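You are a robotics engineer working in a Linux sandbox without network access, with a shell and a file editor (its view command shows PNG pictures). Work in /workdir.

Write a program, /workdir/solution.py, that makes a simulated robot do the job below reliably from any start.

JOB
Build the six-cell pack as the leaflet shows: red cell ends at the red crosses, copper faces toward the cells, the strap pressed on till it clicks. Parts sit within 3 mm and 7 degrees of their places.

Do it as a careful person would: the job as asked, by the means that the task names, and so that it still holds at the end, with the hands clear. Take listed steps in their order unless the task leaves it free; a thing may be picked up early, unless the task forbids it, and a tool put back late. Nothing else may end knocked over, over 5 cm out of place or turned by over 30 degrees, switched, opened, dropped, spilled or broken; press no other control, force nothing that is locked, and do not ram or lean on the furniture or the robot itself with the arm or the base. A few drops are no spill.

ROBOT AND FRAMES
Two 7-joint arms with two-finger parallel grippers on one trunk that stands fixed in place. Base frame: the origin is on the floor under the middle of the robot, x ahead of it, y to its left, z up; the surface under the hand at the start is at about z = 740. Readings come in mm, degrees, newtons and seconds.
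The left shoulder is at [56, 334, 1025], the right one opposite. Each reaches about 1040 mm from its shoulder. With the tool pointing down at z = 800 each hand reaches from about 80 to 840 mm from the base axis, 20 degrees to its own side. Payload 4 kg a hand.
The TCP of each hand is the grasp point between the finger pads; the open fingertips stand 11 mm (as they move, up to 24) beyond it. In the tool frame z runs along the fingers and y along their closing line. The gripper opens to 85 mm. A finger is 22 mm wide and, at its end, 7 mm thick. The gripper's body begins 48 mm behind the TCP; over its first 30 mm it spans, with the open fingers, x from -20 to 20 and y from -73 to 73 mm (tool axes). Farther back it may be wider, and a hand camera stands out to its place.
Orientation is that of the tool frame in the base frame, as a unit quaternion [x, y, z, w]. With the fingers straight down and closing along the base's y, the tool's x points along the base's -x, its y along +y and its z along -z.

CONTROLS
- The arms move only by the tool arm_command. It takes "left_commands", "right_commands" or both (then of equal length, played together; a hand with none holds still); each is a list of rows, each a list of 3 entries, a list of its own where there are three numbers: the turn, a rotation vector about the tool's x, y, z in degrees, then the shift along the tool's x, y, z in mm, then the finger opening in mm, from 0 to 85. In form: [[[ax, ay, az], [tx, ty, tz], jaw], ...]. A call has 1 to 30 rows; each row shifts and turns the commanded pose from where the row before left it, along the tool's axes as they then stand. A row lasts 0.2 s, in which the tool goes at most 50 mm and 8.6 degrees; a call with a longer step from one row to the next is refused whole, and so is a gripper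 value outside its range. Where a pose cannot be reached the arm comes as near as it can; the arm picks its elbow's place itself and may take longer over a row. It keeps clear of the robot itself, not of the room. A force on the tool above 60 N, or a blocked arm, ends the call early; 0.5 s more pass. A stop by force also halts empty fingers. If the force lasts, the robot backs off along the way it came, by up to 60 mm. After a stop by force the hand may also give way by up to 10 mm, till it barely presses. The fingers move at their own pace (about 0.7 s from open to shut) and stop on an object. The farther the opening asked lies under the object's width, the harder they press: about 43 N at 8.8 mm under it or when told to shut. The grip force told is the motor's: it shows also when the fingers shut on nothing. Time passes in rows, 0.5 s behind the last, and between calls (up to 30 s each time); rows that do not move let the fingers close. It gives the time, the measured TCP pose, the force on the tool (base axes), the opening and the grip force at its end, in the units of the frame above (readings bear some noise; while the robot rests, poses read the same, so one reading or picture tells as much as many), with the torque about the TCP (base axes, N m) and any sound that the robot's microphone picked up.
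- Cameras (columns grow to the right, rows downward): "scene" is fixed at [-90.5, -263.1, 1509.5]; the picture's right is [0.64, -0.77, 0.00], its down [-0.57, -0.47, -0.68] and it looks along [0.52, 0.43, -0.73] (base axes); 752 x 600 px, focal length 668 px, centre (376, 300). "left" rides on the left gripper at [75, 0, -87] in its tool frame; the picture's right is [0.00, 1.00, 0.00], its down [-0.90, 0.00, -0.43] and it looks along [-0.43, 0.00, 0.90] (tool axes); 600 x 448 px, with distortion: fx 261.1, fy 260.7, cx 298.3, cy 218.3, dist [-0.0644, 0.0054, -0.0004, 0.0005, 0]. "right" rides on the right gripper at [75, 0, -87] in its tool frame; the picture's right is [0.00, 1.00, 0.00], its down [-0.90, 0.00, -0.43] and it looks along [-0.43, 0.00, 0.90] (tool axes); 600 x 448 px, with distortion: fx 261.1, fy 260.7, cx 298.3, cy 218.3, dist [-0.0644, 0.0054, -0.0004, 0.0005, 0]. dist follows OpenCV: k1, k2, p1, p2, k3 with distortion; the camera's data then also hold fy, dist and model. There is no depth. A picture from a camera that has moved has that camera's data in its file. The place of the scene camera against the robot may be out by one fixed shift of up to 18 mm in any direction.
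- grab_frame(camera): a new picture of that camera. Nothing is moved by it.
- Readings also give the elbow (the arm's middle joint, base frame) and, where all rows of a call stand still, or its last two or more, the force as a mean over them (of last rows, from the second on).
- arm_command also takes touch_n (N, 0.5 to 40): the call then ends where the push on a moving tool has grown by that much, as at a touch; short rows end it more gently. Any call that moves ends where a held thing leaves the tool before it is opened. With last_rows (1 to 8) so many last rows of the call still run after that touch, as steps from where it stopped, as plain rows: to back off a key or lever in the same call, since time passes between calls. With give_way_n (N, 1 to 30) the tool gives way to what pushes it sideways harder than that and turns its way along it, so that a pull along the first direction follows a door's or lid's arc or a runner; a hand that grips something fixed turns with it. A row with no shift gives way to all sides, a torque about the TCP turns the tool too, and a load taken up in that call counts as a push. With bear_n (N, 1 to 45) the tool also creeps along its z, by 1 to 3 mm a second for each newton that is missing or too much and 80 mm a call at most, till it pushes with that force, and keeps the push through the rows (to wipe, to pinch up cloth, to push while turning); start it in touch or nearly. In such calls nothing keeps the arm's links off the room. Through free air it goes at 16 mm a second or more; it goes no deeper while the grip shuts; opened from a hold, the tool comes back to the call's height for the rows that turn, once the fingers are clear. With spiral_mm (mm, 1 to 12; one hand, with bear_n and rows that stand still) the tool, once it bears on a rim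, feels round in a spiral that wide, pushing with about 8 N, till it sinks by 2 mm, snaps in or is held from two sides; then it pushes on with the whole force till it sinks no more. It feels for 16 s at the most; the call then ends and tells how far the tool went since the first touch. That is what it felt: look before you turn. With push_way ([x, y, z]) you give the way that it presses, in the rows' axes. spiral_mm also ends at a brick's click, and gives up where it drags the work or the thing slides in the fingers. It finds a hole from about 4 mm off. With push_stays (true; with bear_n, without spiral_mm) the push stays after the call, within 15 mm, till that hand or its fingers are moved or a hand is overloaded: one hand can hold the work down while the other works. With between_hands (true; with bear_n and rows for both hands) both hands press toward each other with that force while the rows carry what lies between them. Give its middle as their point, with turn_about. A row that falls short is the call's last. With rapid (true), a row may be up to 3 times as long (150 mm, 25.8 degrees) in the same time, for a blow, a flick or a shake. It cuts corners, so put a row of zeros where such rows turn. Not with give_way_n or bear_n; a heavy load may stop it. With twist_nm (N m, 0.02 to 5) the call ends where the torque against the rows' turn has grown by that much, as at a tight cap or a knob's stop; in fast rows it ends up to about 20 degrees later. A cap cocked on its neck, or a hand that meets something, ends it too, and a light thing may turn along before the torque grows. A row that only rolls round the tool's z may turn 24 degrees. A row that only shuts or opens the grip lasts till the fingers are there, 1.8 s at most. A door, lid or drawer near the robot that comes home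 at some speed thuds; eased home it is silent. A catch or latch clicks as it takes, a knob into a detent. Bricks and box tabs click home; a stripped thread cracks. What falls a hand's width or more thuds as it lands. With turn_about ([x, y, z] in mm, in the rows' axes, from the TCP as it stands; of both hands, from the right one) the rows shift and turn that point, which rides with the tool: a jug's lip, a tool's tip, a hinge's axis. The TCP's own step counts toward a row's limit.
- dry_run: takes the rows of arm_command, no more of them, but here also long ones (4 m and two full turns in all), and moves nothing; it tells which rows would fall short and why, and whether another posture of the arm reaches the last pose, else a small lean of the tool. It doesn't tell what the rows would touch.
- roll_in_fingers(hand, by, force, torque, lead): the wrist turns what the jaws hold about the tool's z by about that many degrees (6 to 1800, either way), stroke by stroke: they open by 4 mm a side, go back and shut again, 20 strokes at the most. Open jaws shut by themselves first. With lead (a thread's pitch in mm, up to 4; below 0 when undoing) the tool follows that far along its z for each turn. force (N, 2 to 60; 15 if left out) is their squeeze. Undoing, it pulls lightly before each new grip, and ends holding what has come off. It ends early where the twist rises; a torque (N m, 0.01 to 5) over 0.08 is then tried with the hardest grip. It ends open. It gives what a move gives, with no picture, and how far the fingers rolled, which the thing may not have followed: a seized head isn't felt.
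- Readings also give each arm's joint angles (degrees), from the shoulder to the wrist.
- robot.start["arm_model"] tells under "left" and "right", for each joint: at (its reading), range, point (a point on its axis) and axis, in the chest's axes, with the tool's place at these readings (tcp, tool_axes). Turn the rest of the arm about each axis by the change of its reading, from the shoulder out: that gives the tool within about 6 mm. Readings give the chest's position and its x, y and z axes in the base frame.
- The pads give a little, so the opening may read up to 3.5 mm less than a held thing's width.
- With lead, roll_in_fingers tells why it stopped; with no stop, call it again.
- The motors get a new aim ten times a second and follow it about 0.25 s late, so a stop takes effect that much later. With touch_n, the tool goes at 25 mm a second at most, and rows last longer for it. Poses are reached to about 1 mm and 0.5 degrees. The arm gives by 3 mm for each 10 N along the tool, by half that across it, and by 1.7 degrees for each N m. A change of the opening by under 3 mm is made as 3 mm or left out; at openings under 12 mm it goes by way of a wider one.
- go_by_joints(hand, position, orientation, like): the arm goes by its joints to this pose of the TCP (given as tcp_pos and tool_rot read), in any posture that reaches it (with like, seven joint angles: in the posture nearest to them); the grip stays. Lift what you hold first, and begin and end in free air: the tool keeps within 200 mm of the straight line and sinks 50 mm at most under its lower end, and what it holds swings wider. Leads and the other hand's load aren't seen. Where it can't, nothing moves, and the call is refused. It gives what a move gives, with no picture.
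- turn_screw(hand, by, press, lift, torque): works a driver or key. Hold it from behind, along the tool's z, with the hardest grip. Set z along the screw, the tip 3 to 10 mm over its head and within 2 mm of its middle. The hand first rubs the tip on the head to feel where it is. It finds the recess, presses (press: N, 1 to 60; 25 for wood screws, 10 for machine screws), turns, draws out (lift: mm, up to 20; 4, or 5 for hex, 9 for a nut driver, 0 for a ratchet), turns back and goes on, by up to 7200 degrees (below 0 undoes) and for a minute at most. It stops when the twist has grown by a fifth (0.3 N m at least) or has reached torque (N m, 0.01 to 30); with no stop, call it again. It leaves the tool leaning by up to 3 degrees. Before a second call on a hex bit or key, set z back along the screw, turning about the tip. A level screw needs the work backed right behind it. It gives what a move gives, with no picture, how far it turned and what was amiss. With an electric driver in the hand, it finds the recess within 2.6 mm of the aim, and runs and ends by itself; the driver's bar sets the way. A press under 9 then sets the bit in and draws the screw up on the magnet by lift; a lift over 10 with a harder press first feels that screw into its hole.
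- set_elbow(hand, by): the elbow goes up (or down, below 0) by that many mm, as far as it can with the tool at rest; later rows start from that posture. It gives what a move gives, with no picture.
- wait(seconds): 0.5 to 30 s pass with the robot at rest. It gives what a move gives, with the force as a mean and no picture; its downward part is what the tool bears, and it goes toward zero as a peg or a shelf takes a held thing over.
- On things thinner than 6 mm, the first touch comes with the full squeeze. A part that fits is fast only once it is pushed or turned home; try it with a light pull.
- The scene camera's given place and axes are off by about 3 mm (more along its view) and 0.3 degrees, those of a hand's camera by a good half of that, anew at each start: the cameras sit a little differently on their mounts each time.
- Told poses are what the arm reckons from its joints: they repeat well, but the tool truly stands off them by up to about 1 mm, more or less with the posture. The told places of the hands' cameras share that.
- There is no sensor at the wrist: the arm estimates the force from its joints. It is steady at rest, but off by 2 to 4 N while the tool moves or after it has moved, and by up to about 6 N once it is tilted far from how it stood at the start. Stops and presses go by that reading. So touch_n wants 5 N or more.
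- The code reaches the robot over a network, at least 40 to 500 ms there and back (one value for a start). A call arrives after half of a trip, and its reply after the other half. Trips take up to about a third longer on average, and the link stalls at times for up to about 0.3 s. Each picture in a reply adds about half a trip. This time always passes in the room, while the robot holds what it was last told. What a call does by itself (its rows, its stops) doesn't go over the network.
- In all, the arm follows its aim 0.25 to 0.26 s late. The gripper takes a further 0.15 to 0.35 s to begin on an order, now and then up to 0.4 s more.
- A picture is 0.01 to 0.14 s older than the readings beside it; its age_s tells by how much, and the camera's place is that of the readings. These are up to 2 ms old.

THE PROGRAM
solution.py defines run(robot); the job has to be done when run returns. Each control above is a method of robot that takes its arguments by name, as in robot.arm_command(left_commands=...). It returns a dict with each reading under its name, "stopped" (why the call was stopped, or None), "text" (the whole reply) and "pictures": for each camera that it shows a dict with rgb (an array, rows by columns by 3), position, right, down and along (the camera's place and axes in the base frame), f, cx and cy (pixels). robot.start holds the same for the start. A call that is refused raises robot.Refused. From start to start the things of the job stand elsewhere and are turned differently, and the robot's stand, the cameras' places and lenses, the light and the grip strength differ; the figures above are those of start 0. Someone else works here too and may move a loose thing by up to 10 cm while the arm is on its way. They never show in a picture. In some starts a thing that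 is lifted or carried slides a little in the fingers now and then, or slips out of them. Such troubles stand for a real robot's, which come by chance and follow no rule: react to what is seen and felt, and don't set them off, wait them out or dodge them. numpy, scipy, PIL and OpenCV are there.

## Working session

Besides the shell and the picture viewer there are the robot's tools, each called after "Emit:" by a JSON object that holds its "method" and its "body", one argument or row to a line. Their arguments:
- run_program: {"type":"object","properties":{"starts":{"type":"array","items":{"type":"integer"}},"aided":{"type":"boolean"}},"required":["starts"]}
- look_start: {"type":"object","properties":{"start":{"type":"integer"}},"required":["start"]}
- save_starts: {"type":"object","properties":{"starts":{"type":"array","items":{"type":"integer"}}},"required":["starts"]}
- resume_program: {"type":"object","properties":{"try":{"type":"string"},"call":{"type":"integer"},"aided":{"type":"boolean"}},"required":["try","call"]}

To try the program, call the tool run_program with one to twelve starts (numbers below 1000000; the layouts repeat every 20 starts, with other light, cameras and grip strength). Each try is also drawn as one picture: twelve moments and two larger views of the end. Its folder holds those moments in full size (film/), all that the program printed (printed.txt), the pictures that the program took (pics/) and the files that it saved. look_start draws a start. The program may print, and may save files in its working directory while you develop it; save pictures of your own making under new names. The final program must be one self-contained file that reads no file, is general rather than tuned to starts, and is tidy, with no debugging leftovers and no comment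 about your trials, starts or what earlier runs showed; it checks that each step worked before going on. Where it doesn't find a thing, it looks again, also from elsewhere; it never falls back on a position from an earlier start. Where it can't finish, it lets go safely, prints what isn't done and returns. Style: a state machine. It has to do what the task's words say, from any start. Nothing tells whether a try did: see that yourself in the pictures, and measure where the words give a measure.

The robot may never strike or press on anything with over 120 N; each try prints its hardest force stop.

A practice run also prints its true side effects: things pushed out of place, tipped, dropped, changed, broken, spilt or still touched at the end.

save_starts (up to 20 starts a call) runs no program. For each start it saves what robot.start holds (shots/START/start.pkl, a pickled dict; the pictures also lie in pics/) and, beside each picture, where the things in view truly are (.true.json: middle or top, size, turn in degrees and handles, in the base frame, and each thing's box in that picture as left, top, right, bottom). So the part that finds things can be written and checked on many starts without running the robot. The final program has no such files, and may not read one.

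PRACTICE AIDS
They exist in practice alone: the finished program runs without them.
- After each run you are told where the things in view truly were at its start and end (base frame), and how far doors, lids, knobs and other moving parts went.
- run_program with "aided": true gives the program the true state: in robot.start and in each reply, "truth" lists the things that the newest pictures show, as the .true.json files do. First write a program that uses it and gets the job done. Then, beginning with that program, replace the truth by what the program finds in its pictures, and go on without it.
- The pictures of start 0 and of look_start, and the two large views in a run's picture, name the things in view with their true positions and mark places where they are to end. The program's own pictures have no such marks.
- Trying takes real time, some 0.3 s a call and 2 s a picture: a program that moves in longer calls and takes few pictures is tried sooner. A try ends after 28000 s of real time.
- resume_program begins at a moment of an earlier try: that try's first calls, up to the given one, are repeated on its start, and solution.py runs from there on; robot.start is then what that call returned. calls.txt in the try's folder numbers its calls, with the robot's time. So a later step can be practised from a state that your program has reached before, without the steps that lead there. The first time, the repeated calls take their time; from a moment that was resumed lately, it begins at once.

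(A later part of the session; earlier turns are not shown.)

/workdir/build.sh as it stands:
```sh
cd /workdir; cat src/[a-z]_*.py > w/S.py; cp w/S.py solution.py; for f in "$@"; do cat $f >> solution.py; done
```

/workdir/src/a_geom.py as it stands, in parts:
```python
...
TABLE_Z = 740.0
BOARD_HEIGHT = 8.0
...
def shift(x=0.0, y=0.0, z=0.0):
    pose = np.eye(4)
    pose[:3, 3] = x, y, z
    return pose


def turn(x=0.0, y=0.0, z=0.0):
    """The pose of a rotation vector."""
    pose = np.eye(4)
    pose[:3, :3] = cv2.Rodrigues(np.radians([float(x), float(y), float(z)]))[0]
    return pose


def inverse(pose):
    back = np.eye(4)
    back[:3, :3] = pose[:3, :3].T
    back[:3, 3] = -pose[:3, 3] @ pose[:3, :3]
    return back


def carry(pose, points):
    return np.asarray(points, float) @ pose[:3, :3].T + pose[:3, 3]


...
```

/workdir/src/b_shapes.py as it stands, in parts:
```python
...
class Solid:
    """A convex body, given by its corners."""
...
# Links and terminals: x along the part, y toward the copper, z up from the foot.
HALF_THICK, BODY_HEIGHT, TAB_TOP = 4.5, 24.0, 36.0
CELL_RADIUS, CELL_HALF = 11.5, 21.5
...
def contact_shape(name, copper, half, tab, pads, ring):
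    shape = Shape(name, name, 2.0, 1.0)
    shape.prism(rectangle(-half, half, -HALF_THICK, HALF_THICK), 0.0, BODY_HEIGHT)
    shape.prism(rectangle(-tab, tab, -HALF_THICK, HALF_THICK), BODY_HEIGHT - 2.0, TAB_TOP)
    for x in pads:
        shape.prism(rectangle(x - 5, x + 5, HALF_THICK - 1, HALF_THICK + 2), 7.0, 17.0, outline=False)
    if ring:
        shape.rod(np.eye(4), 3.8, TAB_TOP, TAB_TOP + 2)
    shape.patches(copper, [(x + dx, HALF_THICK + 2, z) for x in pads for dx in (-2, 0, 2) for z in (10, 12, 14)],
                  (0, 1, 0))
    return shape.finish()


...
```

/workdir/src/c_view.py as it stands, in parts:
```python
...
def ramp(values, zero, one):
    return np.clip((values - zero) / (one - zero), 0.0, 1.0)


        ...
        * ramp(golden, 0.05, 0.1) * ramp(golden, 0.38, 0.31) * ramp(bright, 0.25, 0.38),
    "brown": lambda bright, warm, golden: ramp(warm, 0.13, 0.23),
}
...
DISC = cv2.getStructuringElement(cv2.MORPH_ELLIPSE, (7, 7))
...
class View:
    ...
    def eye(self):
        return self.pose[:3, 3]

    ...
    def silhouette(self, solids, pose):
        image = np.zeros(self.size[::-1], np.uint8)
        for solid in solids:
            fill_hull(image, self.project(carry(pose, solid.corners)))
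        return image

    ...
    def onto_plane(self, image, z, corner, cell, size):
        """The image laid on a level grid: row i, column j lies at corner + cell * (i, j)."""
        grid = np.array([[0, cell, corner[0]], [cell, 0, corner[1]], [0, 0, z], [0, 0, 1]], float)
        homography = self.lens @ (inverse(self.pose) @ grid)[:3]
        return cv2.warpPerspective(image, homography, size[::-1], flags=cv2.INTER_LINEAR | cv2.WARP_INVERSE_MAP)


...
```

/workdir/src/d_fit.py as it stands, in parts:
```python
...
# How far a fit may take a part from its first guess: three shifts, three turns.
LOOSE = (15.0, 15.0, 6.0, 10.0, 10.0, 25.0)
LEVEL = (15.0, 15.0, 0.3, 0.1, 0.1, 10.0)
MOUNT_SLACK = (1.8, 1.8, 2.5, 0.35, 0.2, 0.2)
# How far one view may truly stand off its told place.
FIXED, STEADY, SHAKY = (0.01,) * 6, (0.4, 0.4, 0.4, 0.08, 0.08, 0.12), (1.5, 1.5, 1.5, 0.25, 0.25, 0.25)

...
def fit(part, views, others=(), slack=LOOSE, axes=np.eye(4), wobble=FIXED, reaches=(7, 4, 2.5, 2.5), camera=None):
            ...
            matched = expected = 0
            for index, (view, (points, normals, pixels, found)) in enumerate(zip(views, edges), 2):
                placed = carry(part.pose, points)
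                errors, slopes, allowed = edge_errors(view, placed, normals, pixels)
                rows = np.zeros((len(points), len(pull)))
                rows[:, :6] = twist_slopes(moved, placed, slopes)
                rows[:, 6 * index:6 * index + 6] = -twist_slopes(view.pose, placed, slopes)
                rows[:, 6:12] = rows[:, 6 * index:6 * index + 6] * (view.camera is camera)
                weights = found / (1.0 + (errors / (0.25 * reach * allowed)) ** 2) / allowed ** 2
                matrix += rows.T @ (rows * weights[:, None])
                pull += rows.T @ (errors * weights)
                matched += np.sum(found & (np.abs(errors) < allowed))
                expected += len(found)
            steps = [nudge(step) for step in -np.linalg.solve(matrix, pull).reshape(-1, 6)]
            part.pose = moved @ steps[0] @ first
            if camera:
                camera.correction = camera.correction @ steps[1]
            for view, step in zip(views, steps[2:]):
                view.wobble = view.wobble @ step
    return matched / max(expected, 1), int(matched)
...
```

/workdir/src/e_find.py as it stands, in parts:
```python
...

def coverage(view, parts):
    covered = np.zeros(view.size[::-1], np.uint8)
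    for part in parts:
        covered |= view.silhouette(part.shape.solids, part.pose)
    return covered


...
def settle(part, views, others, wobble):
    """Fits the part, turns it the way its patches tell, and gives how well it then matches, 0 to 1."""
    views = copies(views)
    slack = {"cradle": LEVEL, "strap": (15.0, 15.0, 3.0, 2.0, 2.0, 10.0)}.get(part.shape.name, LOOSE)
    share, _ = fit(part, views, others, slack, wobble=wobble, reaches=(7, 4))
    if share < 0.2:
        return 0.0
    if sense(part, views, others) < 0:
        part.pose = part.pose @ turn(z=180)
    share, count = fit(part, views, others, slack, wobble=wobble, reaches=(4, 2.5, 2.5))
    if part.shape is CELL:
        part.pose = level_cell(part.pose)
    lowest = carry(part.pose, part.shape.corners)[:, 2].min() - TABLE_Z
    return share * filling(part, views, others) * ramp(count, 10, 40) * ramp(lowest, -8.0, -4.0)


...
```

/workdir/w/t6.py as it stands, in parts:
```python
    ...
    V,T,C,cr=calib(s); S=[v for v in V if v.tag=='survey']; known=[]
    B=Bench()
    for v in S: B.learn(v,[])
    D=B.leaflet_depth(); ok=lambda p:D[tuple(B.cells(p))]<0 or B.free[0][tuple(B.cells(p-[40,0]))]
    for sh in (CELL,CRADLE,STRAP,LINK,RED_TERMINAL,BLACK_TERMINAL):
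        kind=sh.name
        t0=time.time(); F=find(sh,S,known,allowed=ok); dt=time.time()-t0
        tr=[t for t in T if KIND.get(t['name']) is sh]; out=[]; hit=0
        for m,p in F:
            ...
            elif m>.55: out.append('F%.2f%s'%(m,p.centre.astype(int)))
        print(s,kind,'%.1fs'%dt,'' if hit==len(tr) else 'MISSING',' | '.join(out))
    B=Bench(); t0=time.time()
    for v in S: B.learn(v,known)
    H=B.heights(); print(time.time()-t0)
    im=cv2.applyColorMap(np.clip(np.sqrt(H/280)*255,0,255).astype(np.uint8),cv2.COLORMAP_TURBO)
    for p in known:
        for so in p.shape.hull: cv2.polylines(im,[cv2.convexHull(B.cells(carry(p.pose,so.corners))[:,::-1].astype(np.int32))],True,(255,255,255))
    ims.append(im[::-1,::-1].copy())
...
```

View /workdir/w/m.png

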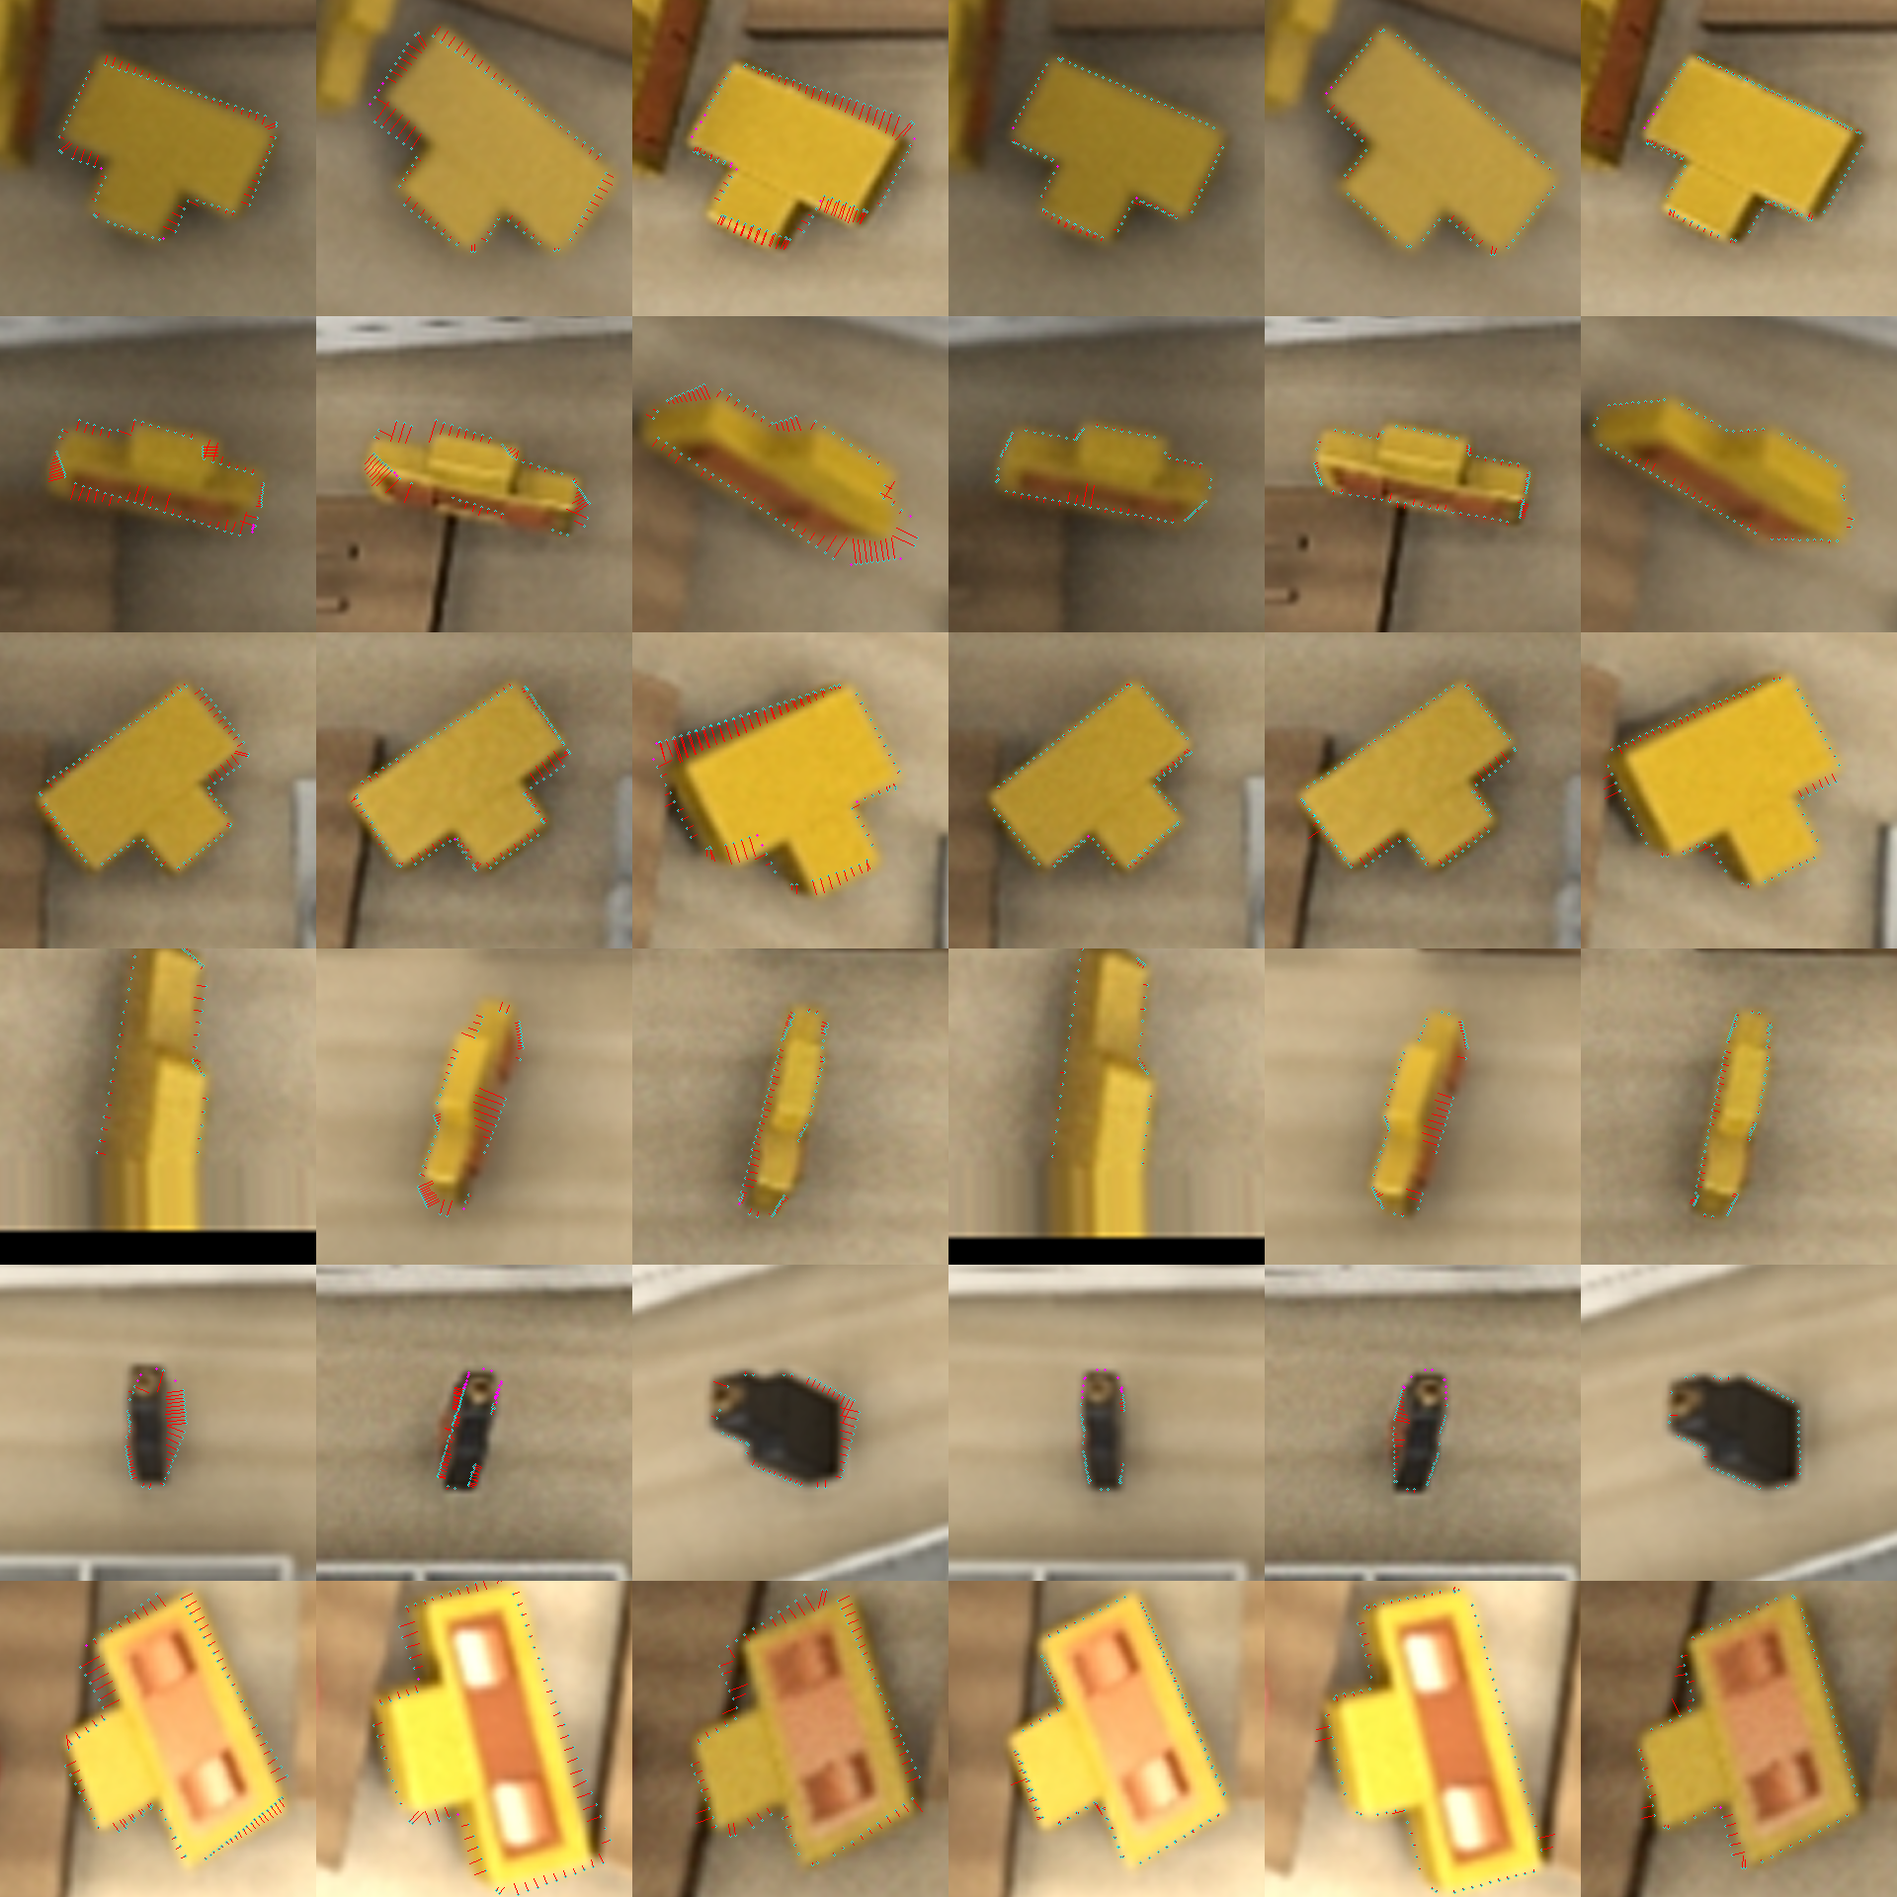

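```bash
cd /workdir && python - <<'E'
s=open('/workdir/src/d_fit.py').read()
s=s.replace('''                weights = found / (1.0 + (errors / (0.25 * reach * allowed)) ** 2) / allowed ** 2
                matrix += rows.T @ (rows * weights[:, None])
                pull += rows.T @ (errors * weights)
''','''                weights = 0.5 * found / (1.0 + (errors / (0.25 * reach * allowed)) ** 2) / allowed ** 2
                common = weights / (weights.sum() + 1.0 / EDGE_BIAS ** 2)
                rows, errors = rows - common @ rows, errors - common @ errors
                matrix += rows.T @ (rows * weights[:, None])
                pull += rows.T @ (errors * weights)
''')
s=s.replace('''# How far one view''','''EDGE_BIAS = 0.5                            # pixels by which all edges of a view may stand in or out
# How far one view''')
s=s.replace("SHAKY = (0.01,) * 6, (0.4, 0.4, 0.4, 0.08, 0.08, 0.12), (1.5, 1.5, 1.5, 0.25, 0.25, 0.25)","SHAKY = (0.01,) * 6, (0.4, 0.4, 0.4, 0.08, 0.08, 0.12), (0.8, 0.8, 0.8, 0.15, 0.15, 0.2)")
s=s.replace("LOOSE = (15.0, 15.0, 6.0,","LOOSE = (15.0, 15.0, 3.0,")
open('/workdir/src/d_fit.py','w').write(s)
s=open('/workdir/src/b_shapes.py').read()
s=s.replace("4.5, 24.0, 36.0","4.5, 23.7, 36.0")
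s=s.replace('''[(x + dx, HALF_THICK + 2, z) for x in pads for dx in (-2, 0, 2) for z in (10, 12, 14)],
                  (0, 1, 0))''','''[(x, HALF_THICK + 1, z) for x in np.linspace(9 - half, half - 9, 7) for z in (10, 12, 14)],
                  (0, 1, 0))''')
open('/workdir/src/b_shapes.py','w').write(s)
s=open('/workdir/src/c_view.py').read()
s=s.replace('''    "brown": lambda''','''    "paper": lambda bright, warm, golden: ramp(np.abs(warm) + np.abs(golden), 0.25, 0.17) * ramp(bright, 0.5, 0.7),
    "brown": lambda''')
open('/workdir/src/c_view.py','w').write(s)
s=open('/workdir/src/e_find.py').read()
s=s.replace("ramp(lowest, -8.0, -4.0)","ramp(lowest, -10.0, -5.0)")
s=s.replace('''def coverage(view, parts):
    covered = np.zeros(view.size[::-1], np.uint8)
    for part in parts:
        covered |= view.silhouette(part.shape.solids, part.pose)
    return covered
''','''def coverage(view, parts):
    covered = np.zeros(view.size[::-1], np.uint8)
    for part in parts:
        covered |= view.silhouette(part.shape.solids, part.pose)
    return covered
''')
open('/workdir/src/e_find.py','w').write(s)
E
cat > src/f_room.py <<'E'
# ---------------------------------------------------------------- what stands on the bench

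class Bench:
    """Maps of the table: the leaflets, the boards, and how high the other kits' things may be."""

    AREA, CELL = (100.0, 940.0, -720.0, 720.0), 3.0
    LEVELS = np.r_[2.0:62.0:4.0, 62.0:134.0:6.0]
    LEAFLET = ((-2.0, 0.0), (125.0, 270.0), (195.0, 0.0))      # its section: depth behind the foot, height

    def __init__(self, views):
        self.corner = np.array(self.AREA[::2])
        self.size = tuple(int((high - low) / self.CELL) for low, high in (self.AREA[:2], self.AREA[2:]))
        self.places = self.corner + self.CELL * np.moveaxis(np.indices(self.size), 0, -1)
        self.free = np.zeros((len(self.LEVELS),) + self.size, bool)
        self.brown, self.wood = np.zeros((2,) + self.size, np.float32)
        self.leaflets = self.find_leaflets(views)
        self.slopes = np.zeros(self.size, np.float32)
        for foot, length in self.leaflets:
            depth, along, _ = np.moveaxis(carry(inverse(foot), np.dstack([self.places, self.slopes])), -1, 0)
            height = np.interp(depth, *zip(*self.LEAFLET)) * (along > -self.CELL) * (along < length + self.CELL)
            self.slopes = np.maximum(self.slopes, height.astype(np.float32))

    def lay(self, view, image, height=0.0):
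        return view.onto_plane(image, TABLE_Z + height, self.corner, self.CELL, self.size)

    def cells(self, points):
        index = np.round((points[..., :2] - self.corner) / self.CELL).astype(int)
        return tuple(np.moveaxis(np.clip(index, 0, np.array(self.size) - 1), -1, 0))

    def find_leaflets(self, views):
        """Each leaflet's foot: a frame at its right end with y along it, and its length."""
        seen = sum(self.lay(view, view.clear) for view in views) + 0.1
        paper, wood = (sum(self.lay(view, view.clear * view.mask(name)) for view in views) / seen
                       for name in ("paper", "wood"))

        def ahead(image, depth):
            rows = int(depth / self.CELL) // 2
            return ndimage.uniform_filter1d(image, 2 * rows + 1, axis=0, origin=-rows)

        sheet = ((paper > 0.6) & (ahead(paper, 12.0) > 0.6) & (ahead(paper, 130.0) > 0.4)
                 & (ahead(np.minimum(wood, 1.0 - paper), 130.0) < 0.17) & (self.places[..., 0] > 400.0))
        columns = np.flatnonzero(sheet.any(axis=0))
        points = self.places[sheet.argmax(axis=0)[columns], columns] - (self.CELL, 0.0)
        leaflets = []
        while len(points) > 30:
            runs = []
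            for a, b in zip(points[::3], points[20::3]):
                slope = np.clip((b[0] - a[0]) / (b[1] - a[1]), -0.5, 0.5)
                on_line = points[np.abs(points[:, 0] - a[0] - slope * (points[:, 1] - a[1])) < 4.0]
                runs += np.split(on_line, np.flatnonzero(np.diff(on_line[:, 1]) > 36.0) + 1)
            run = max(runs, key=len)
            if len(run) < 25:
                break
            slope, offset = np.polyfit(run[:, 1], run[:, 0], 1)
            foot = shift(offset + slope * run[0, 1], run[0, 1], TABLE_Z) @ turn(z=-math.degrees(math.atan(slope)))
            leaflets.append((foot, np.linalg.norm(run[-1] - run[0])))
            points = points[(points[:, 1] < run[0, 1] - 12.0) | (points[:, 1] > run[-1, 1] + 12.0)]
        return leaflets

    def learn(self, view, known):
        """Space holds no strange thing where the view sees wood or a known thing through it."""
        covered = coverage(view, known)
        for foot, length in self.leaflets:
            sheet = Solid([(depth, y, height) for depth, height in self.LEAFLET for y in (-4.0, length + 4.0)])
            covered |= view.silhouette([sheet], foot)
        covered = cv2.dilate(covered, DISC) > 0
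        bright = view.tints[0]
        wood = (view.mask("wood") > 0.5) | (view.rgb[..., 1] > 240) & (view.tints[2] > 0.06)
        even = wood & (bright > 0.7 * cv2.morphologyEx(bright, cv2.MORPH_CLOSE, np.ones((11, 11), np.uint8)))
        low, high = (cv2.erode(255 * ((mask | covered) * view.clear).astype(np.uint8), np.ones((size, size), np.uint8))
                     for mask, size in ((wood, 3), (even, 5)))
        for free, height in zip(self.free, self.LEVELS):
            if TABLE_Z + height < view.eye[2] - 50.0:
                free |= self.lay(view, low if height < 16.0 else high, height) > 250
        bare = cv2.erode(view.clear * (wood & ~covered), np.ones((5, 5), np.uint8))
        self.wood += self.lay(view, bare, BOARD_HEIGHT)
        self.brown += self.lay(view, bare * view.mask("brown"), BOARD_HEIGHT)

    def boards(self):
        brown = cv2.GaussianBlur(self.brown, (0, 0), 1.3) > 0.45 * cv2.GaussianBlur(self.wood, (0, 0), 1.3) + 0.02
        return cv2.morphologyEx(brown.astype(np.uint8), cv2.MORPH_OPEN, np.ones((5, 5), np.uint8)) > 0

    def off_table(self):
        labels, _ = ndimage.label(~self.free[0])
        return np.isin(labels, labels[0][labels[0] > 0])

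    def heights(self):
        """The height of everything but the known parts: what is not free, and stands on the table."""
        heights = np.maximum(self.slopes, BOARD_HEIGHT * self.boards())
        on_table = ~ndimage.binary_dilation(self.off_table(), iterations=6)
        standing = on_table
        for free, height in zip(self.free, self.LEVELS):
            standing = ~free & (on_table if height < 24.0 else ndimage.binary_dilation(standing))
            heights = np.maximum(heights, (height + 3.0) * standing)
        return heights.astype(np.float32)


E
bash build.sh; cd w; python - <<'E'
s=open('t6.py').read()
a=s.index('    B=Bench()\n'); b=s.index('    for sh in')
s=s[:a]+"    B=Bench(S); ok=lambda p:B.slopes[B.cells(p)]==0; print([(f[:2,3].round(),round(l)) for f,l in B.leaflets])\n"+s[b:]
s=s.replace("B=Bench(); t0","t0").replace("; print(time.time()-t0)","").replace("B.cells(carry(p.pose,so.corners))[:,::-1]","np.array(B.cells(carry(p.pose,so.corners))).T[:,::-1]")
s=s.replace("print(s,kind,'%.1fs'%dt,'' if hit==len(tr) else 'MISSING',' | '.join(out))","print(s,kind,'' if hit==len(tr) else 'MISSING',' | '.join(out),end='  ## ')").replace("    t0=time.time()\n","    print()\n").replace("np.sqrt(H/280)","np.sqrt(H/160)")
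open('t6.py','w').write(s)
E
python t6.py 6 12 7 2 5 8 13 17 18
```

```text
[(array([ 743., -234.]), 427), (array([ 704., -639.]), 384)]
6 cell  0.82 | 0.81 d3.1 | 0.78 | 0.77 d3.7 | 0.76 d3.5 | 0.76  ## 6 cradle  0.42  ## 6 strap  1.00  ## 6 link  0.92 | 0.92 | 0.87 | 0.86 | 0.86  ## 6 red terminal  0.95  ## 6 black terminal  0.91  ## 
[(array([ 660., -297.]), 414), (array([ 658., -702.]), 348), (array([682., 447.]), 225)]
12 cell  0.96 | 0.94 | 0.93 | 0.92 | 0.91 | 0.85  ## 12 cradle  0.64  ## 12 strap  1.00  ## 12 link  0.97 | 0.94 | 0.94 | 0.90 | 0.78  ## 12 red terminal  0.92  ## 12 black terminal  0.70 | F0.56[366 312 775]  ## 
[(array([ 706., -168.]), 412), (array([ 659., -666.]), 408)]
7 cell  0.94 | 0.93 | 0.93 | 0.93 | 0.92 | 0.89  ## 7 cradle  0.64  ## 7 strap  1.00  ## 7 link  0.97 | 0.94 | 0.93 d3.2 | 0.93 | 0.86  ## 7 red terminal  0.98 | F0.68[588 397 774] | F0.67[632 400 769]  ## 7 black terminal  0.76  ## 
[(array([ 604., -195.]), 414), (array([ 603., -714.]), 408), (array([633., 390.]), 327)]
2 cell  0.88 | 0.87 | 0.87 d3.2 | 0.87 d3.8 | 0.87 | 0.81 d3.3  ## 2 cradle  0.90  ## 2 strap  1.00 t9(0)  ## 2 link  0.96 | 0.94 | 0.94 | 0.93 | 0.92  ## 2 red terminal  0.93  ## 2 black terminal  0.74  ## 
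[(array([ 707., -627.]), 423), (array([ 705., -117.]), 412), (array([734., 501.]), 78)]
5 cell  0.86 | 0.84 | 0.84 d3.4 | 0.83 d3.5 | 0.78 | 0.78  ## 5 cradle  0.54  ## 5 strap  1.00  ## 5 link  0.96 | 0.94 | 0.94 | 0.93 | 0.92  ## 5 red terminal  0.96  ## 5 black terminal  0.91  ## 
[(array([ 667., -195.]), 420), (array([ 656., -660.]), 405)]
8 cell  0.95 | 0.93 d3.7 | 0.93 | 0.91 | 0.91 | 0.91  ## 8 cradle  0.58  ## 8 strap  0.99  ## 8 link  0.96 d4.1 | 0.95 | 0.95 d3.7 | 0.94 d4.2 | 0.77 d3.1  ## 8 red terminal  0.84 d3.8 | F0.65[587 396 772] | F0.62[632 399 769]  ## 8 black terminal  0.83  ## 
[(array([ 628., -225.]), 422), (array([ 602., -720.]), 414), (array([635., 390.]), 327)]
13 cell  0.87 | 0.87 | 0.84 | 0.84 | 0.79 | 0.78 d3.0  ## 13 cradle  0.90  ## 13 strap  1.00  ## 13 link  0.96 | 0.95 | 0.95 | 0.91 | 0.80  ## 13 red terminal  0.97  ## 13 black terminal  0.65 | F0.56[321 371 750]  ## 
[(array([ 701., -249.]), 420), (array([ 655., -714.]), 354), (array([682., 444.]), 273)]
17 cell  0.93 | 0.93 | 0.92 | 0.92 | 0.91 | 0.87  ## 17 cradle  0.68  ## 17 strap  1.00  ## 17 link  0.96 d3.9 | 0.91 d3.5 | 0.89 | 0.87 | 0.87 d3.9  ## 17 red terminal  0.90  ## 17 black terminal  0.68  ## 
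[(array([ 607., -699.]), 396), (array([ 631., -141.]), 379), (array([634., 390.]), 297)]
18 cell  0.89 | 0.87 | 0.86 | 0.82 | 0.81 | 0.78  ## 18 cradle  0.93  ## 18 strap  1.00  ## 18 link  0.99 | 0.99 | 0.95 | 0.89 | 0.85  ## 18 red terminal  0.72  ## 18 black terminal  0.83  ## 
```

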